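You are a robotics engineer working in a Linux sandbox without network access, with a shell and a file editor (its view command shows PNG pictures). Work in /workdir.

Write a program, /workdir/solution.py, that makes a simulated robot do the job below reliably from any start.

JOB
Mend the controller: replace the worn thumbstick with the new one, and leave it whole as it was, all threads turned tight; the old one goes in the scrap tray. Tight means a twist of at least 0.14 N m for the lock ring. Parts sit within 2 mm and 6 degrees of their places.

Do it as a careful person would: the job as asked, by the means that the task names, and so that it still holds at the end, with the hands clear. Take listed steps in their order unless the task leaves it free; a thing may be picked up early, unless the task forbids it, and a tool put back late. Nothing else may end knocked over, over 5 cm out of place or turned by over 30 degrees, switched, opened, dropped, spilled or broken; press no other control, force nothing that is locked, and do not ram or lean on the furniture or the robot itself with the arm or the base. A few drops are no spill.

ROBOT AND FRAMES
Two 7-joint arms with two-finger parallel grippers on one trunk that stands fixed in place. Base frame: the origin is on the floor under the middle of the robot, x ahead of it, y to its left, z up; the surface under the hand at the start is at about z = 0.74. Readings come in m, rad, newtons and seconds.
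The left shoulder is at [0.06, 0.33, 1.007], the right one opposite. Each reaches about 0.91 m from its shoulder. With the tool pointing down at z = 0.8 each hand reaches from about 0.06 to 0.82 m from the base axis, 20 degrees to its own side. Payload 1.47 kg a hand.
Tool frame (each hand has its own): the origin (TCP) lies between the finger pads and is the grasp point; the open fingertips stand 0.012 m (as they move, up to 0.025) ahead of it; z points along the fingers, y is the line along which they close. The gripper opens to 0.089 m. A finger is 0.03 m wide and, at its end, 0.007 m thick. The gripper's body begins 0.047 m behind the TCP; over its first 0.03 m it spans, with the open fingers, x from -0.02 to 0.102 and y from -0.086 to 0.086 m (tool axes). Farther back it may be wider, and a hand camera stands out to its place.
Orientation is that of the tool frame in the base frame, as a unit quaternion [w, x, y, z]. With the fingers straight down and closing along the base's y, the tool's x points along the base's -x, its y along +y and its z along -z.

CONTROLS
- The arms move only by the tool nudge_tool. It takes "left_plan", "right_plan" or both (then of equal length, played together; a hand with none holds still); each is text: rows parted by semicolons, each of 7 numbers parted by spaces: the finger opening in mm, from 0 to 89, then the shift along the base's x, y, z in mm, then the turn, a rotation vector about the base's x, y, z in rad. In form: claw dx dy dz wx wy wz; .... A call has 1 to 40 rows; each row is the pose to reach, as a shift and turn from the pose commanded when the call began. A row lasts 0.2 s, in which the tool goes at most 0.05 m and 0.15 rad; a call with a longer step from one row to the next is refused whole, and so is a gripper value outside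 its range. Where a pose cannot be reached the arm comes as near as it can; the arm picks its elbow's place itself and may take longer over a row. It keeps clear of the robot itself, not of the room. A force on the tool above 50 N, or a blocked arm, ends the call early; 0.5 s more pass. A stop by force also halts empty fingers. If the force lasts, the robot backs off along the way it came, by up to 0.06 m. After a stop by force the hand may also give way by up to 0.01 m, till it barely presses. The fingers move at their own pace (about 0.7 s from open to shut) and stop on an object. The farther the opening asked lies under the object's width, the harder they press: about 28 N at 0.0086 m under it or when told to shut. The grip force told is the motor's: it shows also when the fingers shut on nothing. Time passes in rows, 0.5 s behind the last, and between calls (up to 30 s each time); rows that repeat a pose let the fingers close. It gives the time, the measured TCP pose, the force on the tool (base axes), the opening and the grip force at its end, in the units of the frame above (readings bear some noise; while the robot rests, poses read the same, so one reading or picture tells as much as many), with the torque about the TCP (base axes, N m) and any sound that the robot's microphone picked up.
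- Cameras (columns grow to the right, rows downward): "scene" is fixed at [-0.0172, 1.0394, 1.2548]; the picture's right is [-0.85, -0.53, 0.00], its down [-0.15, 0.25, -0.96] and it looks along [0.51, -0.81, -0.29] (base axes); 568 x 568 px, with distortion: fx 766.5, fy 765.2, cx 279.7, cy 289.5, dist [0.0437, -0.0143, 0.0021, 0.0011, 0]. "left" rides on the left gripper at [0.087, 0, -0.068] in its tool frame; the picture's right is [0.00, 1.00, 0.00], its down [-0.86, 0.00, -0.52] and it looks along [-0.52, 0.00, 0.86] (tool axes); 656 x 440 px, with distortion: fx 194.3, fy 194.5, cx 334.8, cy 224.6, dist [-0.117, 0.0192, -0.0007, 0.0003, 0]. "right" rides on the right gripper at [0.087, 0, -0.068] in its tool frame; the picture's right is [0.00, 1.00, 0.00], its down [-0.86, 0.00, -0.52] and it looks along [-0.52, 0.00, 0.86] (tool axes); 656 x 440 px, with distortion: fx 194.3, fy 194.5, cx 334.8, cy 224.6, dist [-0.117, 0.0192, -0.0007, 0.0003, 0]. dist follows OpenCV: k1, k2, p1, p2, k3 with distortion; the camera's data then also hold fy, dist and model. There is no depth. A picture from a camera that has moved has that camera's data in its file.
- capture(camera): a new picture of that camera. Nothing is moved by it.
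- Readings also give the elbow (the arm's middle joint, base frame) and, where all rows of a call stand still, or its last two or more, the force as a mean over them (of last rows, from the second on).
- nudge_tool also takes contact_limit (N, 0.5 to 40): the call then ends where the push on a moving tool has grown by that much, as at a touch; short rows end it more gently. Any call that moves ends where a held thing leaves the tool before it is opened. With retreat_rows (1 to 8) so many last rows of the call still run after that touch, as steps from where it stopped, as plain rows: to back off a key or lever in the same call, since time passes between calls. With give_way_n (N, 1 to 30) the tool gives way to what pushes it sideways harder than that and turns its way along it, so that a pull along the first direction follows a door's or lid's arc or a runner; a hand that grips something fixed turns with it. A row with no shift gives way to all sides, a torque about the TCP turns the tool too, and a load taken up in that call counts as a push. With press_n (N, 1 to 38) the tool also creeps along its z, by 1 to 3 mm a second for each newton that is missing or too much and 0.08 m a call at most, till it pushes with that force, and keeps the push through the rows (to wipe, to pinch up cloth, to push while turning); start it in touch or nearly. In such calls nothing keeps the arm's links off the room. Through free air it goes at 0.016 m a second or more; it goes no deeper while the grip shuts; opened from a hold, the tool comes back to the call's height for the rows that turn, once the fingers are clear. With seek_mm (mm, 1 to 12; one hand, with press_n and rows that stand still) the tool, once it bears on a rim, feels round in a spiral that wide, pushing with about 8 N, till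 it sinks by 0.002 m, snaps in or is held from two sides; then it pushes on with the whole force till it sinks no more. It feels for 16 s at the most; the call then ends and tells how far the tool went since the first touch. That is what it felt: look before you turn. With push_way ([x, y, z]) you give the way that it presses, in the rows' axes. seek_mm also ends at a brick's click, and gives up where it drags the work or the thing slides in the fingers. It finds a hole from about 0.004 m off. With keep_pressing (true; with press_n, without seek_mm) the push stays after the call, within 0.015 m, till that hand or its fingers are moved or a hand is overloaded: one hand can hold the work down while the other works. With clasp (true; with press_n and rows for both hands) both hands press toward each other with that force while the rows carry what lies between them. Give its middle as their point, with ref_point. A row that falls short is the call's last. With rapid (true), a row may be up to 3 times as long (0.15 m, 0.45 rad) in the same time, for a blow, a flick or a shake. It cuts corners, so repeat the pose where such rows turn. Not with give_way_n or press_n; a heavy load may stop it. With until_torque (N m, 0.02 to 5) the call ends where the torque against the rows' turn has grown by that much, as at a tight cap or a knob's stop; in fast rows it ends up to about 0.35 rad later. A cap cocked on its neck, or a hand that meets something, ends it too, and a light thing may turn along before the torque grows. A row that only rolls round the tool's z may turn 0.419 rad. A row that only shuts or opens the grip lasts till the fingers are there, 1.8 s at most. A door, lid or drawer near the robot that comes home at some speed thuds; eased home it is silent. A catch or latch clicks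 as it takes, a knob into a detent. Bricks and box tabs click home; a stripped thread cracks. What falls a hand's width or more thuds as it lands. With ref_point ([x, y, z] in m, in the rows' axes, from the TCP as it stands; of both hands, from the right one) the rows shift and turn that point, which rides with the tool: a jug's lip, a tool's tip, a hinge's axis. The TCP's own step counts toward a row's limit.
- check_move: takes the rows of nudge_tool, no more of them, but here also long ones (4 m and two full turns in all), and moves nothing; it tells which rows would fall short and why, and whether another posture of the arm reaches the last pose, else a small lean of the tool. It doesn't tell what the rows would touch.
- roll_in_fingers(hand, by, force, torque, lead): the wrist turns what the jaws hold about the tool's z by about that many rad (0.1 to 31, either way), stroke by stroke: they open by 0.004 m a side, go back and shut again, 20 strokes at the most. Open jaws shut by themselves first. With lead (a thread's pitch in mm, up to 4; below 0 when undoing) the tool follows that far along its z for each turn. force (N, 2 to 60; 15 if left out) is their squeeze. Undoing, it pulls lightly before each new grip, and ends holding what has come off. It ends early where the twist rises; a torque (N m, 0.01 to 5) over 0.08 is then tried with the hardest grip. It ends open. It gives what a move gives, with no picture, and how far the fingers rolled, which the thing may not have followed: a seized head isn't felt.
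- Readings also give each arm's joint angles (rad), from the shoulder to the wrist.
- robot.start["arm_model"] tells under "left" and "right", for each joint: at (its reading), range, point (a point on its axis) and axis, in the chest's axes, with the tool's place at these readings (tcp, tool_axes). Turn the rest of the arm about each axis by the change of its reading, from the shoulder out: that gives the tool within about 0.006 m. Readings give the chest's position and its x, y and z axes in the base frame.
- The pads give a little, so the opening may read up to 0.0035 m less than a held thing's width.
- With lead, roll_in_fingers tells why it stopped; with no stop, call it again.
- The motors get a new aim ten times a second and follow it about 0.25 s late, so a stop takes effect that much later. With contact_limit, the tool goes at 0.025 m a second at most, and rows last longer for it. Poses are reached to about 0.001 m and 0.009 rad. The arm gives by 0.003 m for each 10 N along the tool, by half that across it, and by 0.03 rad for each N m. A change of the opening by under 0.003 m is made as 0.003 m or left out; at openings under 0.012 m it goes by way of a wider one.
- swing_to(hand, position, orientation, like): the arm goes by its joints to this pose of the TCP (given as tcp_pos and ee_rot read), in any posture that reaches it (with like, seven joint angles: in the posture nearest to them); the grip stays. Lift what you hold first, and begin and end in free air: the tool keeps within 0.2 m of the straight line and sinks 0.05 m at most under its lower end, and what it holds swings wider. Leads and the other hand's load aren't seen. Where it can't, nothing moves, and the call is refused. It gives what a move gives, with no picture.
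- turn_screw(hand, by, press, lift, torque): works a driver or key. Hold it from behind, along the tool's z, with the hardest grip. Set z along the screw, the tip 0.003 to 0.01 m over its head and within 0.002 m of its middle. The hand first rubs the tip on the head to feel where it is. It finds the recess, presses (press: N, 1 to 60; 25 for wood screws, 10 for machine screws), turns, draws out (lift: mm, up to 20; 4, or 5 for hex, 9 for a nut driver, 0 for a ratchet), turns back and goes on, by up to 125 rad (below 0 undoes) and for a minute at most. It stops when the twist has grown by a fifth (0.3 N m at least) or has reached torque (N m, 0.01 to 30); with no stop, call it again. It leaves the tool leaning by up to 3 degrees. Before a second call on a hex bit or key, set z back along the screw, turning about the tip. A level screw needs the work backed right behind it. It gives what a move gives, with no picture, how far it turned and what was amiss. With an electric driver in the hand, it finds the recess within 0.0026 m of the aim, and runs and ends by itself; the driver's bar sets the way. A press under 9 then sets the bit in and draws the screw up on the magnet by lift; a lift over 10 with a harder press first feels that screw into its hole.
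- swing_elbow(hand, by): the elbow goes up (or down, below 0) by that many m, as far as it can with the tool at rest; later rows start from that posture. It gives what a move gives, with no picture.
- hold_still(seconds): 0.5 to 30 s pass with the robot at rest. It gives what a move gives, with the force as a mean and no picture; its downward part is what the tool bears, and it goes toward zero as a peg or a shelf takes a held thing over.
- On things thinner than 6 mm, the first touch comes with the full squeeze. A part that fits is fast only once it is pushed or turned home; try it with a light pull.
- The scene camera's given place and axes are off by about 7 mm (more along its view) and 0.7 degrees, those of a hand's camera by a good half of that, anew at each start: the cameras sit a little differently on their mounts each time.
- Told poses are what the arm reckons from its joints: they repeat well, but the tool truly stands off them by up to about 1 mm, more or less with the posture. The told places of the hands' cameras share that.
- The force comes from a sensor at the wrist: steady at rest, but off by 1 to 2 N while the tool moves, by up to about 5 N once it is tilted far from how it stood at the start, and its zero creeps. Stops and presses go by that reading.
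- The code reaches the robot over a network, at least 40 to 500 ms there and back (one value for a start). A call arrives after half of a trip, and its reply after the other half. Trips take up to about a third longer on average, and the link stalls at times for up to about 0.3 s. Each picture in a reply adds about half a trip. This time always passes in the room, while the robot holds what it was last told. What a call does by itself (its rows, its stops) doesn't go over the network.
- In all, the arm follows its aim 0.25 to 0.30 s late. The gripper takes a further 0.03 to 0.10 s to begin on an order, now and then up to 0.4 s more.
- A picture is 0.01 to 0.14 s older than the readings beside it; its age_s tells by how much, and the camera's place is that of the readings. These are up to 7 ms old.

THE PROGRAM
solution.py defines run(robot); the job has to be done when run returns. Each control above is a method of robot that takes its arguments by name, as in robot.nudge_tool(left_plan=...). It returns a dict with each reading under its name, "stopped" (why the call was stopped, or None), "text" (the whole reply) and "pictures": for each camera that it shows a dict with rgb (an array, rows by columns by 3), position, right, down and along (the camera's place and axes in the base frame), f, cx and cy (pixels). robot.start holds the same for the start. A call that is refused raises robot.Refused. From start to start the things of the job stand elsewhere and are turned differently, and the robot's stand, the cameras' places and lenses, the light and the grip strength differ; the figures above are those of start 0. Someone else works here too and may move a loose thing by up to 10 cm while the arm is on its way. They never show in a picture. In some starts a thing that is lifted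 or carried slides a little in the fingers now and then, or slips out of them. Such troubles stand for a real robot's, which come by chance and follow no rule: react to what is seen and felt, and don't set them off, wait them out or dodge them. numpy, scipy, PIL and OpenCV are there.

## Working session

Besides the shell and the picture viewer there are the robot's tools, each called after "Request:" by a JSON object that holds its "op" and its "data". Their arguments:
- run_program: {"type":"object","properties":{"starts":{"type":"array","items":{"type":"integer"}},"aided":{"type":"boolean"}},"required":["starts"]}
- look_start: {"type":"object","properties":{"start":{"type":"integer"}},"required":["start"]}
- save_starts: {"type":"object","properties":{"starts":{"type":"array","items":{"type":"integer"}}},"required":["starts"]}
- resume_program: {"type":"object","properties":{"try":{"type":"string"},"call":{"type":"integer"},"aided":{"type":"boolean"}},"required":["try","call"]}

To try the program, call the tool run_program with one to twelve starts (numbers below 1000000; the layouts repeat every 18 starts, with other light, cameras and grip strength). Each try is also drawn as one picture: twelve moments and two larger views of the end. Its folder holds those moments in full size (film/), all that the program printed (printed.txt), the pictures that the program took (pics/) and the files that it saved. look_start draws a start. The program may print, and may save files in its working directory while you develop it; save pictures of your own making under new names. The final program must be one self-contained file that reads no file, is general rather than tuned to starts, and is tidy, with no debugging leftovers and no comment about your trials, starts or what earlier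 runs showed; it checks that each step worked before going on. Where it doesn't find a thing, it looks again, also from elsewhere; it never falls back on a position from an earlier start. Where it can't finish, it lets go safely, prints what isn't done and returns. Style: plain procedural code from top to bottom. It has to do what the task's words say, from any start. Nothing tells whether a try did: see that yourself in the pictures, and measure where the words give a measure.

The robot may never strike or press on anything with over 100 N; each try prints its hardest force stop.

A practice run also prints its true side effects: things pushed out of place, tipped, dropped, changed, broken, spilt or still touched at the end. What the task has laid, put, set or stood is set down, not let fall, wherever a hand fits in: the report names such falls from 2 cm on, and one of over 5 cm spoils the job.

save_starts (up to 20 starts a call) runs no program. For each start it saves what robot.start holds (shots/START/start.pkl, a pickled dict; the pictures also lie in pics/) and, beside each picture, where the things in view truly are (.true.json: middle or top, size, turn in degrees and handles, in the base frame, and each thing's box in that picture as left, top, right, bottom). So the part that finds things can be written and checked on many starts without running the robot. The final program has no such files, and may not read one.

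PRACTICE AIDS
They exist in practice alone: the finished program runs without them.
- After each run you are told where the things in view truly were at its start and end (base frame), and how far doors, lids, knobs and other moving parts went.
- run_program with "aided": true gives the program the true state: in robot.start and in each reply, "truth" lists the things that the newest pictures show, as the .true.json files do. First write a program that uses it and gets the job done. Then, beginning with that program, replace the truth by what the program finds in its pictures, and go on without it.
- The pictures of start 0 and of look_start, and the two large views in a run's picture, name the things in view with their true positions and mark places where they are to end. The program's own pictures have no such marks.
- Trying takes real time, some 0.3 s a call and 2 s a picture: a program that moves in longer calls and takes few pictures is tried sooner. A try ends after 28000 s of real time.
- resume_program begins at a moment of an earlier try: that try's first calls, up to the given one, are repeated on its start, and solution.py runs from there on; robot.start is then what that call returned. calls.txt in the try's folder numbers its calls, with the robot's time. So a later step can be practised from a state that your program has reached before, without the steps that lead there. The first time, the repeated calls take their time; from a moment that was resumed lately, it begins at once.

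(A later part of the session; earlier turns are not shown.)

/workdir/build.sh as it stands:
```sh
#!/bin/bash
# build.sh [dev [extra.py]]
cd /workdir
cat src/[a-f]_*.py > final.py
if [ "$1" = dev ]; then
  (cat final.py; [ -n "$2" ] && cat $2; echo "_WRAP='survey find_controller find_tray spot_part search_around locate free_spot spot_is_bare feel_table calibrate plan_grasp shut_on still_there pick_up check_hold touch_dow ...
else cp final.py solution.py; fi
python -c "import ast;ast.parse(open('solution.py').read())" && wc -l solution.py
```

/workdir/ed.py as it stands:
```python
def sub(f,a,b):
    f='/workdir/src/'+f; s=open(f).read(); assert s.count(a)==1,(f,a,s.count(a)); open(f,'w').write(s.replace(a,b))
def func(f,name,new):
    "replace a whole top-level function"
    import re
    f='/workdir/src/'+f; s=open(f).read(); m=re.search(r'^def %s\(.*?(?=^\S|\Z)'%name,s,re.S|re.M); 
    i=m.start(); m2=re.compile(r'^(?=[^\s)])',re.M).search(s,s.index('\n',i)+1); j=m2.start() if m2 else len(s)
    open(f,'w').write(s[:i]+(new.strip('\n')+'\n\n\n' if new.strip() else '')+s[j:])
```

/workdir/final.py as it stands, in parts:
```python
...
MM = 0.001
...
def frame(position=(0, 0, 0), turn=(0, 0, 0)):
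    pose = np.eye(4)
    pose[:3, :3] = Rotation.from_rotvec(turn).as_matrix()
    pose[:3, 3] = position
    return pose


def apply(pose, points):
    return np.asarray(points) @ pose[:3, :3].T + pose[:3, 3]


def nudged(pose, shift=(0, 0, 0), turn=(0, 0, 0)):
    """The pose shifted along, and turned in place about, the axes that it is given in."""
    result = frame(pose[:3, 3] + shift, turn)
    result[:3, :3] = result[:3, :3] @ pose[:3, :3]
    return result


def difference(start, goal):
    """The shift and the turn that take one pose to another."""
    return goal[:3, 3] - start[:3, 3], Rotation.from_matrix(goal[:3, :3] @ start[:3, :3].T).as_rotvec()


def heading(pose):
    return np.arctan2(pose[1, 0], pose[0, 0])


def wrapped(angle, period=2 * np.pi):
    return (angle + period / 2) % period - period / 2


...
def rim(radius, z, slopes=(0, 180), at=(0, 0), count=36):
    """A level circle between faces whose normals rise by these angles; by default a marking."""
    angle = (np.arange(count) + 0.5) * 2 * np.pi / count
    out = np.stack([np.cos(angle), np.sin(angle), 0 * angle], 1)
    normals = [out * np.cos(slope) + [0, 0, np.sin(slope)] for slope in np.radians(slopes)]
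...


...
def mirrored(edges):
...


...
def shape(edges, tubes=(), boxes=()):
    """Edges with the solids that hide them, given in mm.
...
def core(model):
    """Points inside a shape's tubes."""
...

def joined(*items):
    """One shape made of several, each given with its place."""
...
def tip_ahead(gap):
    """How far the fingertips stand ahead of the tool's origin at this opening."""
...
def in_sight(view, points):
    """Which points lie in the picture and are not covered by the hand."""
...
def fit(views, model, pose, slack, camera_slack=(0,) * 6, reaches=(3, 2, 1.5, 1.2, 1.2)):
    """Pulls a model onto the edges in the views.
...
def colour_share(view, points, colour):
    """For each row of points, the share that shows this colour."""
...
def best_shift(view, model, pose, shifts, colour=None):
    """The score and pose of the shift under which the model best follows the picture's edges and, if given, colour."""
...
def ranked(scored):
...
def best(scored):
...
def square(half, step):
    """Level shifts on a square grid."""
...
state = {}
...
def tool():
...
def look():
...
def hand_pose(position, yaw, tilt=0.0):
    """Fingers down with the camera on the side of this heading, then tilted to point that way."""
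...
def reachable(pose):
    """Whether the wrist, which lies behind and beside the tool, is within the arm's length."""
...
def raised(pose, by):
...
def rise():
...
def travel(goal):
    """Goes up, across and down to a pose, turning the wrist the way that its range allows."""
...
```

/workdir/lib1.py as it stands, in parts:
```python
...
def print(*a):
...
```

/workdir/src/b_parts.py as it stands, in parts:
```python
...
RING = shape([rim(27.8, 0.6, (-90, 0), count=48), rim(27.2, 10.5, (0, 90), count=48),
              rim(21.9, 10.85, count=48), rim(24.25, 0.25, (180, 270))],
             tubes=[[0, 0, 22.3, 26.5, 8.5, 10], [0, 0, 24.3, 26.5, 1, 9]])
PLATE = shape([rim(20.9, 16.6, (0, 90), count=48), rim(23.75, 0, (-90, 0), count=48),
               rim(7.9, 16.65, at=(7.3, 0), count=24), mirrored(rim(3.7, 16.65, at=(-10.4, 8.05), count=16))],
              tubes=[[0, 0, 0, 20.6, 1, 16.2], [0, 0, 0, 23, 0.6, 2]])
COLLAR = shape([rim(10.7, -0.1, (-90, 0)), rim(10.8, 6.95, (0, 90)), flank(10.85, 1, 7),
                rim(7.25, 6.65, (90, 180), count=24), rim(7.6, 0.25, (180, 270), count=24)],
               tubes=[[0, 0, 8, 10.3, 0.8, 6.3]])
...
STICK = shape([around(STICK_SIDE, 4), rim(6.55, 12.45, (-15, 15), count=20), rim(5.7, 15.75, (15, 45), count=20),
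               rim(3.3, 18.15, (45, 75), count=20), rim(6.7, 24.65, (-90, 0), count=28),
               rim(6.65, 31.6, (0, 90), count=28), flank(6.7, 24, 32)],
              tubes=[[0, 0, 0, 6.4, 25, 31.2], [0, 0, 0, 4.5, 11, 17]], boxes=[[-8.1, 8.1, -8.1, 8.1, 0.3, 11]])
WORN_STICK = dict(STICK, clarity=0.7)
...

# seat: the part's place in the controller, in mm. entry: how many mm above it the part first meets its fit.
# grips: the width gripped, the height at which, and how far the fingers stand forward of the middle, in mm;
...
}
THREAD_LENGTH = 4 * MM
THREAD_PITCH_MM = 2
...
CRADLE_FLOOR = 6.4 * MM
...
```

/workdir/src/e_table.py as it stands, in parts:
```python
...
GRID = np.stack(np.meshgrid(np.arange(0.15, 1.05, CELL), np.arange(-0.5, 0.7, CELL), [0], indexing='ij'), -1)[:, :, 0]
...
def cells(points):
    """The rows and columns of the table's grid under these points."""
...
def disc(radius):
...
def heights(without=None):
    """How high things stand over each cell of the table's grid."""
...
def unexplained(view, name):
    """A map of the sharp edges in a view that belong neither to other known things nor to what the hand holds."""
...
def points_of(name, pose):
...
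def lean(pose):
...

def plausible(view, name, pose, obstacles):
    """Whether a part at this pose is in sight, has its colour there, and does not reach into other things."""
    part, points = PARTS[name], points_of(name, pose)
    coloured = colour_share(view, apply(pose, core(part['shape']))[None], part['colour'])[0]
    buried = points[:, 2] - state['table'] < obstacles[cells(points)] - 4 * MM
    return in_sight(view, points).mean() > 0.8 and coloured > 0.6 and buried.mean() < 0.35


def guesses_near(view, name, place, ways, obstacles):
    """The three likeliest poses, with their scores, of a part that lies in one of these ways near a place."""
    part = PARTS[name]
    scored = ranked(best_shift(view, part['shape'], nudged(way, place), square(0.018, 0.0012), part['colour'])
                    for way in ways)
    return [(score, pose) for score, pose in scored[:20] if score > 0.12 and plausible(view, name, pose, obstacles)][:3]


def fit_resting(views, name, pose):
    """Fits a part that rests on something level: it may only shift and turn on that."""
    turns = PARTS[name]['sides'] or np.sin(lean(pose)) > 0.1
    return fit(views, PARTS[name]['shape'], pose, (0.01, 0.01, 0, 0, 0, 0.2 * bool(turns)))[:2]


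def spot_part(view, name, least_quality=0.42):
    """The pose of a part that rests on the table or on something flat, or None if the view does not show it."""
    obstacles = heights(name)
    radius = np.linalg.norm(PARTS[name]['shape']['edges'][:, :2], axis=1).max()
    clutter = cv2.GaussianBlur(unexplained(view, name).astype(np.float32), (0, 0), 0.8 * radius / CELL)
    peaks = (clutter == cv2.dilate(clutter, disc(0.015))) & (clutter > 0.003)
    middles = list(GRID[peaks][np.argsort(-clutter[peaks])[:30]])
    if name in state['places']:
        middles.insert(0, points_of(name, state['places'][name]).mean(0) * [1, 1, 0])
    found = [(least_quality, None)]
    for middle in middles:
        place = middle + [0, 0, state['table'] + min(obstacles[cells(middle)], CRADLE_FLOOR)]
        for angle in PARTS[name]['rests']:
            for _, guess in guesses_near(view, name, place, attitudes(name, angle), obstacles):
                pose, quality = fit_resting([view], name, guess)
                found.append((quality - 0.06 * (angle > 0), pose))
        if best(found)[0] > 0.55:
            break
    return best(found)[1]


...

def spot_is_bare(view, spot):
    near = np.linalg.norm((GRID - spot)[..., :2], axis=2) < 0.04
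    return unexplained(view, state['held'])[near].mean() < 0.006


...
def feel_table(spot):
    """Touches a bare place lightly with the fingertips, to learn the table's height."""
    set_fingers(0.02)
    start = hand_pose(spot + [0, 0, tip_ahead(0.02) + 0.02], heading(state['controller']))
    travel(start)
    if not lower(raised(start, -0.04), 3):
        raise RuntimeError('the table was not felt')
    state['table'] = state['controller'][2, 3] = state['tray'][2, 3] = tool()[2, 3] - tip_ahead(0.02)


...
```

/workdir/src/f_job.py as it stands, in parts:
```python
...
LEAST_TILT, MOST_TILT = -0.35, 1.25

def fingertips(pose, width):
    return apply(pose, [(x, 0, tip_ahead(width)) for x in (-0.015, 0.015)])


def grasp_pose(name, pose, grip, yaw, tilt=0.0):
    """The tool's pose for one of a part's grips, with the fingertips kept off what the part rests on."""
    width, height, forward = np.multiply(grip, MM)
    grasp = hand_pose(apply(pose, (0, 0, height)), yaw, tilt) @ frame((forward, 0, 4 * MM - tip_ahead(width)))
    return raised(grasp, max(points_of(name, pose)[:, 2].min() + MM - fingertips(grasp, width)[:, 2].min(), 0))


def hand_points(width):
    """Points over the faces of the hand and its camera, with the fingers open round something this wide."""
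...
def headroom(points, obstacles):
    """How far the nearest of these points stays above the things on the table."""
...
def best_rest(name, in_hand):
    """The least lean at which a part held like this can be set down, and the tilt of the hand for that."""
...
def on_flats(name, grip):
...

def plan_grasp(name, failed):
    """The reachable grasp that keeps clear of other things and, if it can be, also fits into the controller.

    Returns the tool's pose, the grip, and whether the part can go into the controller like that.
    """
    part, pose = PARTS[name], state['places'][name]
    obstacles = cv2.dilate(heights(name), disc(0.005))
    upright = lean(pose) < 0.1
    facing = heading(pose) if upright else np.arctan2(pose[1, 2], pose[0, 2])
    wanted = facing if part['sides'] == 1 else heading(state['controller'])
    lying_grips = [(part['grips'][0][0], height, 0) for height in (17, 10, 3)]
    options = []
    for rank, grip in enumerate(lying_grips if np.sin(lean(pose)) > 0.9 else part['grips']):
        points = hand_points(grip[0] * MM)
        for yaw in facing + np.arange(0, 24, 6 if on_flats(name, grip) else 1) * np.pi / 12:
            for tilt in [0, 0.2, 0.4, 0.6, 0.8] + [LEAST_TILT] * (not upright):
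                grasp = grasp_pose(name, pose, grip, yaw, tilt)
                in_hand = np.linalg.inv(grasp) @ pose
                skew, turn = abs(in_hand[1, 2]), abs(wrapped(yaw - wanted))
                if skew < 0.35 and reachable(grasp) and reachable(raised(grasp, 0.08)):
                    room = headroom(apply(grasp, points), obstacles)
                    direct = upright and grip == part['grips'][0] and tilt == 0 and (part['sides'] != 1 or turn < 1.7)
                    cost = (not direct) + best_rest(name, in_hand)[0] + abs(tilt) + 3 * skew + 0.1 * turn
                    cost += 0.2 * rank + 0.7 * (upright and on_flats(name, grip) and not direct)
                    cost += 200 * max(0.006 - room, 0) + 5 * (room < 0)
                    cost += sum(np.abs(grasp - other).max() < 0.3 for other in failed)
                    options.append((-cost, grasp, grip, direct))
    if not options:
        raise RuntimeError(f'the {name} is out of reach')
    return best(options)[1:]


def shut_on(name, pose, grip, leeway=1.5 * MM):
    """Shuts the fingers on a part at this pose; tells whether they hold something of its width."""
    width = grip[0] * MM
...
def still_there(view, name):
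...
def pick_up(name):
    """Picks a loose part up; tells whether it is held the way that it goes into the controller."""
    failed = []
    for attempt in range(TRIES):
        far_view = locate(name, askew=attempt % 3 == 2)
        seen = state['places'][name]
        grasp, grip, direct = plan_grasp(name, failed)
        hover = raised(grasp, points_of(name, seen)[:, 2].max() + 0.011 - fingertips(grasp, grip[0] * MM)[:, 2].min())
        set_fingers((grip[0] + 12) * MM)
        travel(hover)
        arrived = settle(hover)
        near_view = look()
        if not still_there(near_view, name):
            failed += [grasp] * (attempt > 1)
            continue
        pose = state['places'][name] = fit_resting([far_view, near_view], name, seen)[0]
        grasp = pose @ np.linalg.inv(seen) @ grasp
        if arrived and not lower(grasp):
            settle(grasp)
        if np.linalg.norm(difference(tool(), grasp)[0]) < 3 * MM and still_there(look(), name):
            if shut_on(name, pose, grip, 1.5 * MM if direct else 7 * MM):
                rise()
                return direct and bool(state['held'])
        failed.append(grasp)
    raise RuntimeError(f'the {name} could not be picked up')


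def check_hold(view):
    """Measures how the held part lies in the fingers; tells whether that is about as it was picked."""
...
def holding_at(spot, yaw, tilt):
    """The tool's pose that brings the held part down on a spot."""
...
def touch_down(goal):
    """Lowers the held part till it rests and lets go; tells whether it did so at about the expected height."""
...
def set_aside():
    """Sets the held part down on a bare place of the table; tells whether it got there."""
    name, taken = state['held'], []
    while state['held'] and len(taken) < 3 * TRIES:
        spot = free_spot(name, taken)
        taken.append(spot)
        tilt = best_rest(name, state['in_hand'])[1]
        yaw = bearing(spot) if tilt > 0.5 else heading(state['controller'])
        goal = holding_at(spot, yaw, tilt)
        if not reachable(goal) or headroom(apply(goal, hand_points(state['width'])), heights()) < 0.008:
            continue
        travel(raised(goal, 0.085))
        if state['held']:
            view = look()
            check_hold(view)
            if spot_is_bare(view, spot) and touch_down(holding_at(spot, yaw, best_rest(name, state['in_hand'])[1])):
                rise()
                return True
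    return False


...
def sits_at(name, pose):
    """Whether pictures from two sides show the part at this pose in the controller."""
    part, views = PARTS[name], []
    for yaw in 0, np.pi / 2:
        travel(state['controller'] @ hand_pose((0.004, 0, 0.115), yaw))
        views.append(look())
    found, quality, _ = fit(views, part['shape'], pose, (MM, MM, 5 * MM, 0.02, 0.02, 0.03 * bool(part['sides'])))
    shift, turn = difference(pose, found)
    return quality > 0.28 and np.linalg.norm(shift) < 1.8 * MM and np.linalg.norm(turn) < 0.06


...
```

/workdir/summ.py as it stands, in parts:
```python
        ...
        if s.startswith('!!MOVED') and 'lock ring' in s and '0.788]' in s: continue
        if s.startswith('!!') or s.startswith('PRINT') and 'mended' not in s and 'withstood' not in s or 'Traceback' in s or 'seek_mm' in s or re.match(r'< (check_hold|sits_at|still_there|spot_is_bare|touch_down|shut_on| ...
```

```bash
cd /workdir && python - <<'E'
from ed import *
sub('b_parts.py',"""PLATE = shape([rim(20.9, 16.6, (0, 90), count=48), rim(23.75, 0, (-90, 0), count=48),
               rim(7.9, 16.65, at=(7.3, 0), count=24), mirrored(rim(3.7, 16.65, at=(-10.4, 8.05), count=16))],
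              tubes=[[0, 0, 0, 20.6, 1, 16.2], [0, 0, 0, 23, 0.6, 2]])
""","""PLAIN_PLATE = shape([rim(20.9, 16.6, (0, 90), count=48), rim(23.75, 0, (-90, 0), count=48)],
                    tubes=[[0, 0, 0, 20.6, 1, 16.2], [0, 0, 0, 23, 0.6, 2]])
HOLES = shape([rim(7.9, 16.65, at=(7.3, 0), count=24), mirrored(rim(3.7, 16.65, at=(-10.4, 8.05), count=16))])
PLATE = dict(joined((PLAIN_PLATE, (0, 0, 0)), (HOLES, (0, 0, 0))), plain=PLAIN_PLATE)
""")
s=open('src/b_parts.py').read()
i=s.index('# seat: the part'); j=s.index('THREAD_LENGTH')
s=s[:i]+'''# sides: how many turns of the part look alike (0: round).
# rests: the leans at which it can stay on a level surface, each with how far from that it may be let go.
# seat: its place in the controller, in mm. entry: how many mm above that it first meets its fit.
# shows: the least share of its outline that pictures bear out when it sits there.
# grips: the width gripped, the height at which, and how far the fingers stand forward of the middle, in mm;
# the first is the one that fits into the controller.
THUMBSTICK = {'sides': 4, 'rests': {0: 0.35, 1.66: 0.5},
              'seat': (7, 0, 44), 'entry': 8, 'shows': 0.39, 'grips': [(16.8, 9.3, 4), (13.8, 27.5, 0)]}
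PARTS = {
    'lock ring': {'shape': RING, 'colour': 'any', 'sides': 0, 'rests': {0: 0.9, np.pi / 2: 0.08, np.pi: 0.9},
                  'seat': (0, 0, 46), 'entry': 14, 'shows': 0.31, 'grips': [(54.3, 5, 0)]},
    'face plate': {'shape': PLATE, 'colour': 'any', 'sides': 1, 'rests': {0: 0.8, 1.75: 0.1, np.pi: 0.8},
                   'seat': (0, 0, 49), 'entry': 16, 'shows': 0.41, 'grips': [(41.9, 9.5, 0)]},
    'dust collar': {'shape': COLLAR, 'colour': 'orange', 'sides': 0, 'rests': {0: 0.8, np.pi / 2: 0.1},
                    'seat': (7, 0, 55), 'entry': 24, 'shows': 0.39, 'grips': [(21.6, 5.3, 4)]},
    'worn thumbstick': dict(THUMBSTICK, shape=WORN_STICK, colour='brown'),
    'new thumbstick': dict(THUMBSTICK, shape=STICK, colour='black'),
}
'''+s[j:]
open('src/b_parts.py','w').write(s)
sub('f_job.py',"return quality > 0.28 and np.linalg.norm(shift) < 1.8 * MM","return quality > part['shows'] and np.linalg.norm(shift) < 1.8 * MM")

func('e_table.py','plausible','''
def model_at(name, pose):
    """A part's shape; without its markings where it does not stand, as they may then lie any way round."""
    model = PARTS[name]['shape']
    return model if lean(pose) < 1 else model.get('plain', model)


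def plausible(view, name, pose, obstacles):
    """Whether a part at this pose is in sight, has its colour there, and does not reach into other things."""
    outside, inside = points_of(name, pose), apply(pose, core(PARTS[name]['shape']))
    coloured = colour_share(view, inside[None], PARTS[name]['colour'])[0]
    buried = [np.mean(points[:, 2] - state['table'] < obstacles[cells(points)] - 4 * MM) for points in (outside, inside)]
    return in_sight(view, outside).mean() > 0.8 and coloured > 0.6 and max(buried) < 0.35
''')
func('e_table.py','guesses_near','''
def guesses_near(view, name, place, ways, obstacles):
    """The three likeliest poses, with their scores, of a part that lies in one of these ways near a place."""
    shifts, colour = square(0.018, 0.0012), PARTS[name]['colour']
    scored = ranked(best_shift(view, model_at(name, way), nudged(way, place), shifts, colour) for way in ways)
    return [(score, pose) for score, pose in scored[:20] if score > 0.12 and plausible(view, name, pose, obstacles)][:3]
''')
sub('e_table.py',"return fit(views, PARTS[name]['shape'], pose, (0.01, 0.01, 0, 0, 0, 0.2 * bool(turns)))[:2]","return fit(views, model_at(name, pose), pose, (0.01, 0.01, 0, 0, 0, 0.2 * bool(turns)))[:2]")
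sub('e_table.py',"""        place = middle + [0, 0, state['table'] + min(obstacles[cells(middle)], CRADLE_FLOOR)]
""","""        floor = obstacles[cells(middle)]
        place = middle + [0, 0, state['table'] + floor * (floor < CRADLE_FLOOR)]
""")
func('e_table.py','spot_is_bare','''
def clutter_at(view, spot):
    near = np.linalg.norm((GRID - spot)[..., :2], axis=2) < 0.04
    return unexplained(view, state['held'])[near].mean()
''')
sub('f_job.py',"""        travel(raised(goal, 0.085))
        if state['held']:
            view = look()
            check_hold(view)
            if spot_is_bare(view, spot) and touch_down(holding_at(spot, yaw, best_rest(name, state['in_hand'])[1])):
                rise()
                return True
""","""        travel(raised(holding_at(spot, yaw, 0), 0.085))
        if state['held']:
            view = look()
            check_hold(view)
            tilt = best_rest(name, state['in_hand'])[1]
            if clutter_at(view, spot) < 0.005 + 0.001 * len(taken) and touch_down(holding_at(spot, yaw, tilt)):
                rise()
                return True
""")
func('f_job.py','fingertips','''
def fingertips(pose, width):
    side = width / 2 + 0.013
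    return apply(pose, [(x, y, tip_ahead(width)) for x in (-0.015, 0.015) for y in (-side, side)])
''')
sub('f_job.py',"def grasp_pose(name, pose, grip, yaw, tilt=0.0):","def grasp_pose(name, pose, grip, yaw, tilt=0.0, roll=0.0):")
sub('f_job.py',"""    grasp = hand_pose(apply(pose, (0, 0, height)), yaw, tilt) @ frame((forward, 0, 4 * MM - tip_ahead(width)))
""","""    grasp = hand_pose(apply(pose, (0, 0, height)), yaw, tilt) @ frame(turn=(roll, 0, 0))
    grasp = grasp @ frame((forward, 0, 4 * MM - tip_ahead(width)))
""")
func('f_job.py','plan_grasp','''
def plan_grasp(name, failed):
    """The reachable grasp that keeps clear of other things and, if it can be, also fits into the controller.

    Returns the tool's pose, the grip, and whether the part can go into the controller like that.
    """
    part, pose = PARTS[name], state['places'][name]
    obstacles = cv2.dilate(heights(name), disc(0.005))
    upright, lying = lean(pose) < 0.1, np.sin(lean(pose)) > 0.9
    facing = heading(pose) if upright else np.arctan2(pose[1, 2], pose[0, 2])
    wanted = facing if part['sides'] == 1 else heading(state['controller'])
    grips = [(part['grips'][0][0], height, 0) for height in (17, 10, 3)] if lying else part['grips']
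    tilts = [0, 0.2, 0.4, 0.6, 0.8] + [LEAST_TILT] * (not upright)
    rolls = [0] + [-0.4, -0.2, 0.2, 0.4] * lying
    options = []
    for rank, grip in enumerate(grips):
        points = hand_points(grip[0] * MM)
        yaws = facing + np.arange(0, 24, 6 if on_flats(name, grip) else 1) * np.pi / 12
        for yaw, tilt, roll in itertools.product(yaws, tilts, rolls):
            grasp = grasp_pose(name, pose, grip, yaw, tilt, roll)
            in_hand = np.linalg.inv(grasp) @ pose
            skew, turn = abs(in_hand[1, 2]), abs(wrapped(yaw - wanted))
            if skew < 0.35 and reachable(grasp) and reachable(raised(grasp, 0.08)):
                room = headroom(apply(grasp, points), obstacles)
                direct = upright and rank == 0 and tilt == 0 and (part['sides'] != 1 or turn < 1.7)
                cost = (not direct) + best_rest(name, in_hand)[0] + abs(tilt) + 3 * (skew + abs(roll)) + 0.1 * turn
                cost += 0.2 * rank + 0.7 * (upright and on_flats(name, grip) and not direct)
                cost += 200 * max(0.006 - room, 0) + 5 * (room < 0)
                cost += sum(np.abs(grasp - other).max() < 0.3 for other in failed)
                options.append((-cost, grasp, grip, direct))
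    if not options:
        raise RuntimeError(f'the {name} is out of reach')
    return best(options)[1:]
''')
sub('f_job.py',"""        if np.linalg.norm(difference(tool(), grasp)[0]) < 3 * MM and still_there(look(), name):
""","""        if np.linalg.norm(difference(tool(), grasp)[0]) < (3 if direct else 8) * MM and still_there(look(), name):
""")
E
sed -i 's/spot_is_bare/clutter_at/' build.sh; sed -i 's/spot_is_bare|//' summ.py
grep -n "lying" src/f_job.py | head; python -c "
import numpy as np
print([0]+[1,2]*(np.sin(1.5)>0.9))" ; ./build.sh dev hook_drop.py; awk 'length>120' final.py
```

```text
62:    upright, lying = lean(pose) < 0.1, np.sin(lean(pose)) > 0.9
65:    grips = [(part['grips'][0][0], height, 0) for height in (17, 10, 3)] if lying else part['grips']
67:    rolls = [0] + [-0.4, -0.2, 0.2, 0.4] * lying
1340 solution.py
    buried = [np.mean(points[:, 2] - state['table'] < obstacles[cells(points)] - 4 * MM) for points in (outside, inside)]Traceback (most recent call last):
  File "<string>", line 3, in <module>
    print([0]+[1,2]*(np.sin(1.5)>0.9))
              ~~~~~^^~~~~~~~~~~~~~~~~
TypeError: can't multiply sequence by non-int of type 'numpy.bool'
```

```bash
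cd /workdir && python - <<'E'
from ed import *
sub('f_job.py',"""    tilts = [0, 0.2, 0.4, 0.6, 0.8] + [LEAST_TILT] * (not upright)
    rolls = [0] + [-0.4, -0.2, 0.2, 0.4] * lying
""","""    tilts = [0, 0.2, 0.4, 0.6, 0.8] + ([] if upright else [LEAST_TILT])
    rolls = [0, -0.2, 0.2, -0.4, 0.4] if lying else [0]
""")
sub('e_table.py',"""    buried = [np.mean(points[:, 2] - state['table'] < obstacles[cells(points)] - 4 * MM) for points in (outside, inside)]
    return in_sight(view, outside).mean() > 0.8 and coloured > 0.6 and max(buried) < 0.35
""","""    buried = max(np.mean(points[:, 2] - state['table'] < obstacles[cells(points)] - 4 * MM)
                 for points in (outside, inside))
    return in_sight(view, outside).mean() > 0.8 and coloured > 0.6 and buried < 0.35
""")
E
./build.sh dev hook_drop.py; awk 'length>120' final.py; python -m pyflakes final.py 2>&1 | head
```

```text
1341 solution.py
python3.13: No module named pyflakes
```

Request:
{"op": "run_program", "data": {"starts": [127,132,135,136,137,138,139,140], "aided": true}}

```text
start 127: the program ran to its end; ended at 732 s after 503 calls; force stops 0; side effects: none; picture: runs/019_start127/film.png
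truly, at the start (base frame, m): new thumbstick middle [0.581, -0.005, 0.756], turned 81.0 degrees; face plate middle [0.625, 0.14, 0.798], turned -90.0 degrees; lock ring middle [0.625, 0.14, 0.788], turned -90.0 degrees; worn thumbstick middle [0.632, 0.14, 0.8], turned -90.0 degrees; scrap tray top [0.642, -0.126, 0.744], turned 78.0 degrees; scrap tray middle [0.642, -0.126, 0.753], turned 78.0 degrees
truly, at the end (base frame, m): new thumbstick middle [0.581, -0.005, 0.756], turned 81.0 degrees; dust collar middle [0.487, 0.002, 0.744], turned -90.0 degrees; face plate middle [0.527, 0.28, 0.762], turned -99.0 degrees; lock ring middle [0.641, 0.281, 0.746], turned -90.0 degrees; worn thumbstick middle [0.483, -0.091, 0.748], turned -45.0 degrees; scrap tray top [0.642, -0.126, 0.744], turned 78.0 degrees; scrap tray middle [0.642, -0.126, 0.753], turned 78.0 degrees; leaflet middle [0.863, 0.057, 0.873], turned -106.0 degrees
#61 The face plate slipped out of the fingers.
#109 The worn thumbstick slipped out of the fingers.
#492 Stopped: the worn thumbstick could not be laid in the tray. Not done: scrap the worn thumbstick, put in the new thumbstick, put in the dust collar, put in the face plate, screw on the lock ring.

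start 132: the program ran to its end; ended at 762 s after 274 calls; force stops 0; side effects: none; picture: runs/019_start132/film.png
truly, at the start (base frame, m): new thumbstick middle [0.482, -0.099, 0.756], turned -148.0 degrees; face plate middle [0.625, 0.09, 0.798], turned -90.0 degrees; lock ring middle [0.625, 0.09, 0.788], turned -90.0 degrees; worn thumbstick middle [0.632, 0.09, 0.8], turned -90.0 degrees; scrap tray top [0.677, -0.08, 0.744], turned -16.0 degrees
truly, at the end (base frame, m): new thumbstick middle [0.632, 0.09, 0.801], turned -180.0 degrees; face plate middle [0.625, 0.09, 0.798], turned -90.0 degrees; lock ring middle [0.625, 0.09, 0.788], turned -89.0 degrees; worn thumbstick middle [0.676, -0.084, 0.76], turned -124.0 degrees; scrap tray top [0.677, -0.08, 0.744], turned -16.0 degrees; scrap tray middle [0.677, -0.08, 0.753], turned -16.0 degrees; leaflet middle [0.879, 0.025, 0.873], turned -86.0 degrees
#66 The face plate slipped out of the fingers.
#114 The worn thumbstick slipped out of the fingers.
#206 The face plate slipped out of the fingers.
#270 The controller is mended, and the worn thumbstick is in the scrap tray.

start 135: the program ran to its end; ended at 809 s after 311 calls; force stops 0; side effects: none; picture: runs/019_start135/film.png
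truly, at the start (base frame, m): new thumbstick middle [0.53, 0.227, 0.756], turned 86.0 degrees; face plate middle [0.575, 0.09, 0.798], turned -90.0 degrees; lock ring middle [0.575, 0.09, 0.788], turned -90.0 degrees; worn thumbstick middle [0.582, 0.09, 0.8], turned -90.0 degrees; scrap tray top [0.473, -0.205, 0.744], turned 138.0 degrees; scrap tray middle [0.473, -0.205, 0.753], turned 138.0 degrees; leaflet middle [0.812, 0.031, 0.873], turned -85.0 degrees
truly, at the end (base frame, m): new thumbstick middle [0.582, 0.09, 0.801], turned 90.0 degrees; face plate middle [0.575, 0.09, 0.798], turned -90.0 degrees; lock ring middle [0.575, 0.09, 0.788], turned -85.0 degrees; worn thumbstick middle [0.467, -0.2, 0.76], turned -142.0 degrees; scrap tray top [0.473, -0.205, 0.744], turned 138.0 degrees; leaflet middle [0.812, 0.031, 0.873], turned -85.0 degrees; scrap tray middle [0.473, -0.205, 0.753], turned 138.0 degrees
#75 The dust collar slipped out of the fingers.
#134 The new thumbstick slipped out of the fingers.
#178 The dust collar slipped out of the fingers.
#262 The lock ring slipped out of the fingers.
#306 The controller is mended, and the worn thumbstick is in the scrap tray.

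start 136: the program ran to its end; ended at 754 s after 303 calls; force stops 0; side effects: none; picture: runs/019_start136/film.png
truly, at the start (base frame, m): new thumbstick middle [0.652, -0.068, 0.756], turned -167.0 degrees; face plate middle [0.675, 0.04, 0.798], turned -90.0 degrees; lock ring middle [0.675, 0.04, 0.788], turned -90.0 degrees; worn thumbstick middle [0.682, 0.04, 0.8], turned -90.0 degrees; scrap tray top [0.556, -0.177, 0.744], turned -173.0 degrees; scrap tray middle [0.556, -0.177, 0.753], turned -173.0 degrees
truly, at the end (base frame, m): new thumbstick middle [0.563, 0.288, 0.748], turned -90.0 degrees; dust collar middle [0.658, 0.298, 0.744], turned -90.0 degrees; face plate middle [0.534, 0.182, 0.749], turned -90.0 degrees; lock ring middle [0.643, 0.188, 0.746], turned -77.0 degrees; worn thumbstick middle [0.556, -0.175, 0.752], turned 133.0 degrees; scrap tray top [0.556, -0.174, 0.744], turned -174.0 degrees; scrap tray middle [0.556, -0.174, 0.753], turned -174.0 degrees
#44 The lock ring slipped out of the fingers.
#107 The worn thumbstick slipped out of the fingers.
#144 The new thumbstick slipped out of the fingers.
#299 Stopped: the new thumbstick could not be seated. Not done: put in the new thumbstick, put in the dust collar, put in the face plate, screw on the lock ring.

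start 137: the program ran to its end; ended at 603 s after 237 calls; force stops 0; side effects: none; picture: runs/019_start137/film.png
truly, at the start (base frame, m): new thumbstick middle [0.578, -0.003, 0.756], turned 85.0 degrees; face plate middle [0.575, 0.14, 0.798], turned -90.0 degrees; lock ring middle [0.575, 0.14, 0.788], turned -90.0 degrees; worn thumbstick middle [0.582, 0.14, 0.8], turned -90.0 degrees; scrap tray top [0.509, -0.188, 0.744], turned -81.0 degrees; scrap tray middle [0.509, -0.188, 0.753], turned -81.0 degrees
truly, at the end (base frame, m): new thumbstick middle [0.591, -0.003, 0.756], turned 89.0 degrees; dust collar middle [0.468, 0.012, 0.744], turned -164.0 degrees; face plate middle [0.517, 0.288, 0.749], turned -135.0 degrees; lock ring middle [0.627, 0.271, 0.746], turned -90.0 degrees; worn thumbstick middle [0.564, -0.012, 0.748], turned 41.0 degrees; scrap tray top [0.509, -0.188, 0.744], turned -81.0 degrees; scrap tray middle [0.509, -0.188, 0.753], turned -81.0 degrees; leaflet middle [0.838, 0.122, 0.873], turned -79.0 degrees
#62 The face plate slipped out of the fingers.
#90 The dust collar slipped out of the fingers.
#122 The worn thumbstick slipped out of the fingers.
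#232 Stopped: the worn thumbstick could not be picked up. Not done: scrap the worn thumbstick, put in the new thumbstick, put in the dust collar, put in the face plate, screw on the lock ring.

start 138: the program ran to its end; ended at 2016 s after 668 calls; force stops 0; side effects: none; picture: runs/019_start138/film.png
truly, at the start (base frame, m): new thumbstick middle [0.774, 0.042, 0.756], turned 108.0 degrees; face plate middle [0.725, 0.14, 0.798], turned -90.0 degrees; lock ring middle [0.725, 0.14, 0.788], turned -90.0 degrees; worn thumbstick middle [0.732, 0.14, 0.8], turned -90.0 degrees; scrap tray top [0.645, -0.102, 0.744], turned 164.0 degrees; scrap tray middle [0.645, -0.102, 0.753], turned 164.0 degrees
truly, at the end (base frame, m): new thumbstick middle [0.732, 0.14, 0.8], turned 90.0 degrees; face plate middle [0.724, 0.14, 0.798], turned -90.0 degrees; lock ring middle [0.725, 0.14, 0.788], turned -90.0 degrees; worn thumbstick middle [0.638, -0.094, 0.752], turned -33.0 degrees; scrap tray top [0.646, -0.102, 0.744], turned 164.0 degrees; leaflet middle [0.993, 0.154, 0.873], turned -96.0 degrees; scrap tray middle [0.646, -0.102, 0.753], turned 164.0 degrees
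#61 The face plate slipped out of the fingers.
#102 The dust collar slipped out of the fingers.
#133 The worn thumbstick slipped out of the fingers.
#236 The dust collar slipped out of the fingers.
#622 The lock ring slipped out of the fingers.
#662 The controller is mended, and the worn thumbstick is in the scrap tray.

start 139: the program ran to its end; ended at 1296 s after 449 calls; force stops 0; side effects: none; picture: runs/019_start139/film.png
truly, at the start (base frame, m): new thumbstick middle [0.705, -0.013, 0.756], turned 165.0 degrees; face plate middle [0.675, 0.04, 0.798], turned -90.0 degrees; lock ring middle [0.675, 0.04, 0.788], turned -90.0 degrees; worn thumbstick middle [0.682, 0.04, 0.8], turned -90.0 degrees; scrap tray top [0.613, -0.089, 0.744], turned 88.0 degrees; scrap tray middle [0.613, -0.089, 0.753], turned 88.0 degrees
truly, at the end (base frame, m): new thumbstick middle [0.682, 0.04, 0.801], turned 180.0 degrees; face plate middle [0.675, 0.04, 0.798], turned -90.0 degrees; lock ring middle [0.675, 0.04, 0.788], turned -134.0 degrees; worn thumbstick middle [0.61, -0.083, 0.752], turned -129.0 degrees; scrap tray top [0.614, -0.09, 0.744], turned 88.0 degrees; scrap tray middle [0.614, -0.09, 0.753], turned 88.0 degrees; leaflet middle [0.916, 0.118, 0.873], turned -99.0 degrees
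#45 The lock ring slipped out of the fingers.
#76 The face plate slipped out of the fingers.
#221 The worn thumbstick slipped out of the fingers.
#376 The face plate slipped out of the fingers.
#444 The controller is mended, and the worn thumbstick is in the scrap tray.

start 140: the program ran to its end; ended at 601 s after 262 calls; force stops 0; side effects: none; picture: runs/019_start140/film.png
truly, at the start (base frame, m): new thumbstick middle [0.614, -0.181, 0.756], turned -102.0 degrees; face plate middle [0.625, 0.04, 0.798], turned -90.0 degrees; lock ring middle [0.625, 0.04, 0.788], turned -90.0 degrees; worn thumbstick middle [0.632, 0.04, 0.8], turned -90.0 degrees; scrap tray top [0.465, -0.114, 0.744], turned -113.0 degrees; scrap tray middle [0.465, -0.114, 0.753], turned -113.0 degrees
truly, at the end (base frame, m): new thumbstick middle [0.632, 0.04, 0.801], turned -90.0 degrees; face plate middle [0.625, 0.041, 0.798], turned -89.0 degrees; lock ring middle [0.625, 0.04, 0.788], turned -87.0 degrees; worn thumbstick middle [0.462, -0.108, 0.76], turned -137.0 degrees; scrap tray top [0.465, -0.114, 0.744], turned -113.0 degrees; scrap tray middle [0.465, -0.114, 0.753], turned -113.0 degrees; leaflet middle [0.913, -0.04, 0.873], turned -93.0 degrees
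#75 The dust collar slipped out of the fingers.
#217 The face plate slipped out of the fingers.
#259 The controller is mended, and the worn thumbstick is in the scrap tray.
```

```bash
cd /workdir; python summ.py 019_start127 019_start136 019_start137 019_start138 019_start139 | cut -c1-130 | grep -v "touch_down False\|slipped out" | uniq -c -w 40
```

```text
      1 == 019_start127 pickups 2 asides 5 spots 10 looks 92
      1    !!DROP face plate [0.59 0.19 0.86]
      1    !!SLIDE #61 face plate [-0.48  0.39 22.1 ] [ 86.62 -29.95 107.2 ] [0.67, 0.232, 0.749] 0.0 180 0.03
      1    !!DROP worn thumbstick [ 0.64 -0.08  0.86]
      1    !!SLIDE #109 worn thumbstick [-4.4   1.05 14.9 ] [ -95.97 -141.46  103.76] [0.648, 0.063, 0.748] 59.0 95 0.0041
      1    < lies_in_tray False 108.7s T [0.648, 0.063, 0.748] 59.0 95
      2    < still_there False 0.0s T [0.648, 0.063, 0.748] 59.0 95
      1    PRINT Stopped: the worn thumbstick could not be laid in the tray. Not done: scrap the worn thumbstick, put in the new thumbstic
      1    < check_hold False 0.1s T [0.483, -0.092, 0.836] -46.0 95 <[-16.7  -0.1  19.6] yaw 170.3 up 86.3>
      1 == 019_start136 pickups 10 asides 12 spots 15 looks 62
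      1    !!DROP lock ring [0.65 0.17 0.85]
      1    !!SLIDE #44 lock ring [-1.17 -0.34 18.89] [  0.55   6.5  108.8 ] [0.642, 0.181, 0.746] -77.0 0 0.0424
      1    !!DROP worn thumbstick [ 0.61 -0.07  0.86]
      1    !!SLIDE #107 worn thumbstick [-3.82  0.1  13.92] [-29.15  29.72 109.94] [0.565, -0.104, 0.748] 76.0 95 0.0041
      1    < lies_in_tray False 6.0s T [0.565, -0.104, 0.748] 76.0 95
      1    !!DROP new thumbstick [0.61 0.08 0.87]
      1    !!SLIDE #144 new thumbstick [-1.84  0.55 31.47] [ 11.53  12.11 121.84] [0.635, 0.09, 0.754] 75.0 98 0.0013
      1    < check_hold False 0.1s T [0.563, 0.287, 0.837] -95.0 81 <[-6.4  0.1 24.1] yaw -11.8 up 100.1>
      1    PRINT Stopped: the new thumbstick could not be seated. Not done: put in the new thumbstick, put in the dust collar, put in the 
      1 == 019_start137 pickups 3 asides 5 spots 13 looks 52
      1    !!DROP face plate [0.54 0.23 0.85]
      1    !!SLIDE #62 face plate [ 1.38 -0.73 20.7 ] [ 31.23  23.55 105.77] [0.562, 0.227, 0.749] -84.0 0 0.0301
      1    !!DROP dust collar [0.5  0.04 0.85]
      1    !!SLIDE #90 dust collar [-3.24 -0.89 22.08] [ 33.22 -27.88 110.59] [0.517, 0.055, 0.744] -88.0 0 0.0092
      1    !!DROP worn thumbstick [0.55 0.01 0.86]
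      1    !!SLIDE #122 worn thumbstick [-3.27 -0.11 13.71] [ -6.72 -11.19 108.56] [0.543, -0.001, 0.748] 74.0 95 0.004
      1    < lies_in_tray False 3.6s T [0.543, -0.001, 0.748] 74.0 95
      1    < shut_on False 2.5s T [0.55, -0.004, 0.748] 63.0 95 <[-3.8  0.  30.2] yaw 0.0 up 179.9>
      1    < still_there False 0.0s T [0.55, -0.004, 0.748] 63.0 95
      1    < shut_on False 3.7s T [0.557, -0.007, 0.748] 56.0 95 <[-3.8  0.  30.2] yaw 0.0 up 179.9>
      1    < shut_on False 2.4s T [0.558, -0.007, 0.748] 53.0 95 <[-3.8  0.  30.2] yaw 0.0 up 179.9>
      1    < shut_on False 2.3s T [0.563, -0.011, 0.748] 45.0 95 <[-3.8  0.  30.2] yaw 0.0 up 179.9>
      1    < shut_on False 2.4s T [0.565, -0.011, 0.748] 41.0 95 <[-3.8  0.  30.2] yaw 0.0 up 179.9>
      1    < shut_on False 3.1s T [0.564, -0.012, 0.748] 41.0 95 <[-3.8  0.  30.2] yaw 0.0 up 179.9>
      1    PRINT Stopped: the worn thumbstick could not be picked up. Not done: scrap the worn thumbstick, put in the new thumbstick, put 
      1 == 019_start138 pickups 14 asides 10 spots 31 looks 170
      1    !!DROP face plate [0.66 0.21 0.85]
      1    !!SLIDE #61 face plate [ 0.96  0.06 20.6 ] [ 106.68 -144.52  105.95] [0.751, 0.365, 0.749] 159.0 180 0.03
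      1    < still_there False 0.0s T [0.751, 0.365, 0.749] 159.0 180
      1    !!DROP dust collar [0.56 0.03 0.85]
      1    !!MOVED #116 dust collar [0.732, 0.14, 0.799] -90.0 -> [0.561, 0.065, 0.744] 179.0 180 tcp [0.5647, 0.0655, 0.7665]
      1    !!DROP worn thumbstick [0.71 0.07 0.86]
      1    < lies_in_tray False 4.7s T [0.732, 0.14, 0.801] -90.0 0
      1    !!MOVED #147 worn thumbstick [0.732, 0.14, 0.801] -90.0 -> [0.715, -0.039, 0.748] -91.0 95 tcp [0.7106, -0.0315, 0.7741]
      1    < still_there False 0.0s T [0.715, -0.039, 0.748] -91.0 95
      1    #217 t=548.7 nudge <[735.  139.9 814.2] yaw -0.2 up 179.6> F [0.7, 0.4, 0.9] Tz 0.02 gap 0.0168 27.3 q7 0.232 stopped in row 4 
      1    !!MOVED #234 new thumbstick [0.656, 0.395, 0.843] 104.0 -> [0.732, 0.14, 0.801] 90.0 0 tcp [0.5645, 0.0279, 0.7672]
      1    !!DROP dust collar [0.74 0.14 0.85]
      1    !!SLIDE #236 dust collar [-3.2   0.76 23.2 ] [-171.13   52.96  110.76] [0.565, 0.087, 0.744] -168.0 0 0.0088
      1    < sits_at False 6.4s T [0.565, 0.087, 0.744] -168.0 0
      1    < still_there False 0.0s T [0.547, 0.314, 0.762] -87.0 100
      1    < check_hold False 0.1s T [0.553, 0.316, 0.848] -79.0 123 <[ 5.3 -0.  31.5] yaw -142.6 up 138.0>
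      1    < check_hold False 0.1s T [0.55, 0.315, 0.836] 137.0 180 <[-1.3 -0.  10.1] yaw -39.3 up 1.4>
      7    < still_there False 0.0s T [0.552, 0.315, 0.749] 137.0 180
      1    < check_hold False 0.2s T [0.551, 0.314, 0.836] 130.0 179 <[-0.5  0.  10.7] yaw 49.8 up 4.2>
      1    < still_there False 0.0s T [0.541, 0.312, 0.762] 98.0 100
      5    < still_there False 0.0s T [0.54, 0.312, 0.762] 96.0 99
      1    < check_hold False 0.2s T [0.544, 0.315, 0.85] 93.0 98 <[-17.    0.   19.4] yaw 91.8 up 89.6>
      1    #604 t=1847.9 nudge <[724.8 139.9 818.9] yaw 0.7 up 179.6> F [1.7, 0.3, 0.7] Tz 0.02 gap 0.042 27.8 q7 0.375 stopped in row 4 (
      1    !!DROP lock ring [0.66 0.28 0.84]
      1 == 019_start139 pickups 9 asides 6 spots 23 looks 104
      1    !!DROP lock ring [0.66 0.13 0.85]
      1    !!SLIDE #45 lock ring [-0.13  0.68 18.4 ] [ 16.18  37.93 109.44] [0.676, 0.118, 0.746] -59.0 0 0.0424
      1    !!MOVED #72 new thumbstick [0.705, -0.013, 0.756] 165.0 -> [0.7, -0.107, 0.756] 162.0 0 tcp [0.6755, 0.0407, 0.8196]
      1    !!DROP face plate [0.62 0.09 0.85]
      1    !!SLIDE #76 face plate [-0.4   0.66 20.6 ] [-79.34 -53.99 106.47] [0.532, 0.16, 0.749] 96.0 0 0.03
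      5    < still_there False 0.0s T [0.532, 0.16, 0.749] 96.0 0
      1    !!DROP worn thumbstick [ 0.63 -0.06  0.86]
      1    !!SLIDE #221 worn thumbstick [-4.25  0.44 13.78] [-74.06 -32.09 106.81] [0.577, -0.005, 0.752] -8.0 74 0.004
      1    < lies_in_tray False 6.5s T [0.577, -0.005, 0.752] -8.0 74
      1    < shut_on False 2.1s T [0.577, -0.005, 0.752] -8.0 74 <[-4.1  0.  30.3] yaw 0.0 up 179.8>
      1    < shut_on False 2.3s T [0.577, -0.005, 0.752] -8.0 74 <[-4.1  0.  30.3] yaw 0.0 up 179.8>
      1    !!DROP face plate [0.53 0.18 0.83]
```

```bash
cd /workdir && cat > tr.sh <<'E'
#!/bin/bash
# tr.sh run from-pattern lines
awk "/$2/{f=1} f" runs/$1*/log.txt | grep -E "!!|plan_grasp \(<|< spot_part|still_there [TF]|shut_on [TF]|row [0-9]+ touch|< search|< check_hold|< touch_down|< set_aside|< lay_in|< sits_at|released|reach|< find_tray None|< tray_still" | sed 's/^ *//; s/ F \[.*stopped/ stopped/; s/{.contact.*//' | cut -c1-${4:-135} | head -$3
E
chmod +x tr.sh; ./tr.sh 019_start127 '!!DROP worn' 30; echo; ./tr.sh 019_start136 '!!DROP new' 32
```

```text
!!DROP worn thumbstick [ 0.64 -0.08  0.86]
!!SLIDE #109 worn thumbstick [-4.4   1.05 14.9 ] [ -95.97 -141.46  103.76] [0.648, 0.063, 0.748] 59.0 95 0.0041
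< lay_in_tray False 4.4s  
released worn thumbstick [0.648, 0.063, 0.748] 59.0 95
< spot_part None 3.2s T [0.648, 0.063, 0.748] 59.0 95 
< search_around (None, view#117) 63.5s T [0.648, 0.063, 0.748] 59.0 95 
< spot_part <[639.9  52.  750.4] yaw -120.4 up 95.1> 4.7s T [0.648, 0.063, 0.748] 59.0 95 
< spot_part <[639.2  50.  750.4] yaw -121.9 up 95.1> 0.8s T [0.648, 0.063, 0.748] 59.0 95 
< spot_part <[639.3  49.9 750.4] yaw -121.2 up 95.1> 1.0s T [0.648, 0.063, 0.748] 59.0 95 
< plan_grasp (<[648.1  64.4 770.1] yaw 58.8 up 180.0>, (16.8, 17, 0), False) 0.1s T [0.648, 0.063, 0.748] 59.0 95 
< still_there False 0.0s T [0.648, 0.063, 0.748] 59.0 95 
< spot_part <[639.3  49.9 750.4] yaw -120.8 up 95.1> 0.6s T [0.648, 0.063, 0.748] 59.0 95 
< plan_grasp (<[647.9  64.4 770.1] yaw 59.2 up 180.0>, (16.8, 17, 0), False) 0.1s T [0.648, 0.063, 0.748] 59.0 95 
< still_there False 0.0s T [0.648, 0.063, 0.748] 59.0 95 
< search_around (<[639.9  50.7 746.8] yaw -121.8 up 88.0>, view#147) 74.2s T [0.648, 0.063, 0.748] 59.0 95 
< plan_grasp (<[648.6  65.3 768.5] yaw 59.1 up 180.0>, (16.8, 17, 0), False) 0.1s T [0.648, 0.063, 0.748] 59.0 95 
< still_there True 0.0s T [0.648, 0.063, 0.748] 59.0 95 
< still_there True 0.0s T [0.648, 0.063, 0.748] 59.0 95 
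< shut_on True 1.0s T [0.648, 0.064, 0.748] 60.0 95 <[-17.    0.   21.9] yaw 0.0 up 91.9>
#159 t=429.4 nudge <[641.1 -23.3 858.9] yaw 12.1 up 176.7> F [0.2, 0.2, -0.4] Tz -0.02 gap 0.017 26.6 q7 1.251  [('left hand out of rea
< tray_still_there True 1.5s T [0.64, -0.025, 0.838] 52.0 92 
#161 t=430.6 nudge <[640.1 -25.  858.7] yaw 11.1 up 176.7> F [0.5, 0.1, 0.1] Tz -0.01 gap 0.017 26.0 q7 1.237  [('left hand out of reac
#162 t=431.4 nudge <[640.5 -25.3 857.7] yaw 10.1 up 176.7> F [0.2, 0.0, 0.2] Tz -0.01 gap 0.017 25.8 q7 1.218  [('left hand out of reac
#163 t=433.2 nudge <[640.5 -26.7 854.5] yaw 9.1 up 176.4> F [0.1, 0.1, 0.1] Tz -0.01 gap 0.017 25.6 q7 1.206  [('left hand out of reach
< touch_down False 3.9s T [0.64, -0.028, 0.834] 56.0 92 
#164 t=433.9 nudge <[640.  -27.8 854.6] yaw 8.1 up 175.9> F [0.0, 0.2, 0.0] Tz -0.02 gap 0.017 26.1 q7 1.196  [('left hand out of reach
< tray_still_there True 0.8s T [0.64, -0.029, 0.834] 63.0 91 
#166 t=435.1 nudge <[640.  -27.9 854.6] yaw 7.6 up 176.0> F [0.2, 0.1, -0.1] Tz -0.02 gap 0.017 25.6 q7 1.185  [('left hand out of reac
#167 t=436.6 nudge <[640.1 -28.8 853.3] yaw 7.1 up 176.0> F [0.2, 0.3, 0.0] Tz -0.02 gap 0.017 26.0 q7 1.173  [('left hand out of reach
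#168 t=437.6 nudge <[640.9 -30.  851.1] yaw 5.8 up 176.0> F [0.2, 0.1, -0.1] Tz -0.02 gap 0.017 25.7 q7 1.148  [('left hand out of reac

!!DROP new thumbstick [0.61 0.08 0.87]
!!SLIDE #144 new thumbstick [-1.84  0.55 31.47] [ 11.53  12.11 121.84] [0.635, 0.09, 0.754] 75.0 98 0.0013
< set_aside False 4.5s  
released new thumbstick [0.635, 0.09, 0.754] 75.0 98
< spot_part None 2.7s T [0.635, 0.09, 0.754] 75.0 98 
< search_around (<[650.8  86.1 755.1] yaw 98.9 up 98.1>, view#152) 92.7s T [0.635, 0.09, 0.754] 75.0 98 
< plan_grasp (<[635.3  94.3 776.5] yaw 166.0 up 157.0>, (16.8, 10, 0), False) 0.1s T [0.635, 0.09, 0.754] 75.0 98 
< still_there True 0.0s T [0.635, 0.09, 0.754] 75.0 98 
< still_there True 0.0s T [0.635, 0.09, 0.754] 75.0 98 
< shut_on True 1.5s T [0.634, 0.09, 0.754] 70.0 102 <[-8.7  0.  26.3] yaw 0.0 up 101.7>
< check_hold False 0.1s T [0.563, 0.287, 0.837] -95.0 81 <[-6.4  0.1 24.1] yaw -11.8 up 100.1>
< touch_down False 12.8s T [0.563, 0.288, 0.776] -92.0 10 
< check_hold True 0.2s T [0.491, -0.051, 0.836] -132.0 81 <[-6.4 -0.2 24. ] yaw -11.8 up 100.1>
< touch_down False 13.0s T [0.493, -0.052, 0.788] -129.0 9 
< check_hold True 0.1s T [0.59, 0.37, 0.835] -86.0 81 <[-6.4 -0.1 24. ] yaw -11.8 up 100.1>
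< touch_down False 14.2s T [0.593, 0.37, 0.778] -84.0 9 
< check_hold True 0.1s T [0.505, 0.355, 0.835] -87.0 81 <[-6.4 -0.4 24.5] yaw -11.8 up 100.1>
#185 t=512.1 nudge <[484.1 353.9 766.3] yaw 3.4 up 108.6> stopped in row 6 touch c  
released new thumbstick [0.47, 0.356, 0.748] -82.0 95
< touch_down True 14.9s  
< set_aside True 109.5s  
< spot_part <[486.4 358.  749.4] yaw 7.3 up 95.1> 0.7s T [0.47, 0.356, 0.748] -82.0 95 
< plan_grasp (<[469.6 355.9 769.1] yaw 7.3 up 180.0>, (16.8, 17, 0), False) 0.1s T [0.47, 0.356, 0.748] -82.0 95 
< still_there True 0.0s T [0.47, 0.356, 0.748] -82.0 95 
< still_there True 0.0s T [0.47, 0.356, 0.748] -82.0 95 
< shut_on True 1.1s T [0.47, 0.356, 0.748] -83.0 95 <[16.6  0.  19.5] yaw 180.0 up 84.8>
< check_hold True 0.1s T [0.563, 0.287, 0.835] -90.0 95 <[16.6 -0.  19.5] yaw 180.0 up 84.8>
#202 t=551.1 nudge <[563.6 287.7 768.8] yaw -0.2 up 179.7> stopped in row 9 touch c  
released new thumbstick [0.563, 0.287, 0.748] -90.0 95
< touch_down True 12.3s  
< set_aside True 20.8s  
< spot_part <[579.5 287.4 749.4] yaw -0.6 up 95.1> 0.6s T [0.563, 0.287, 0.748] -90.0 95 
```

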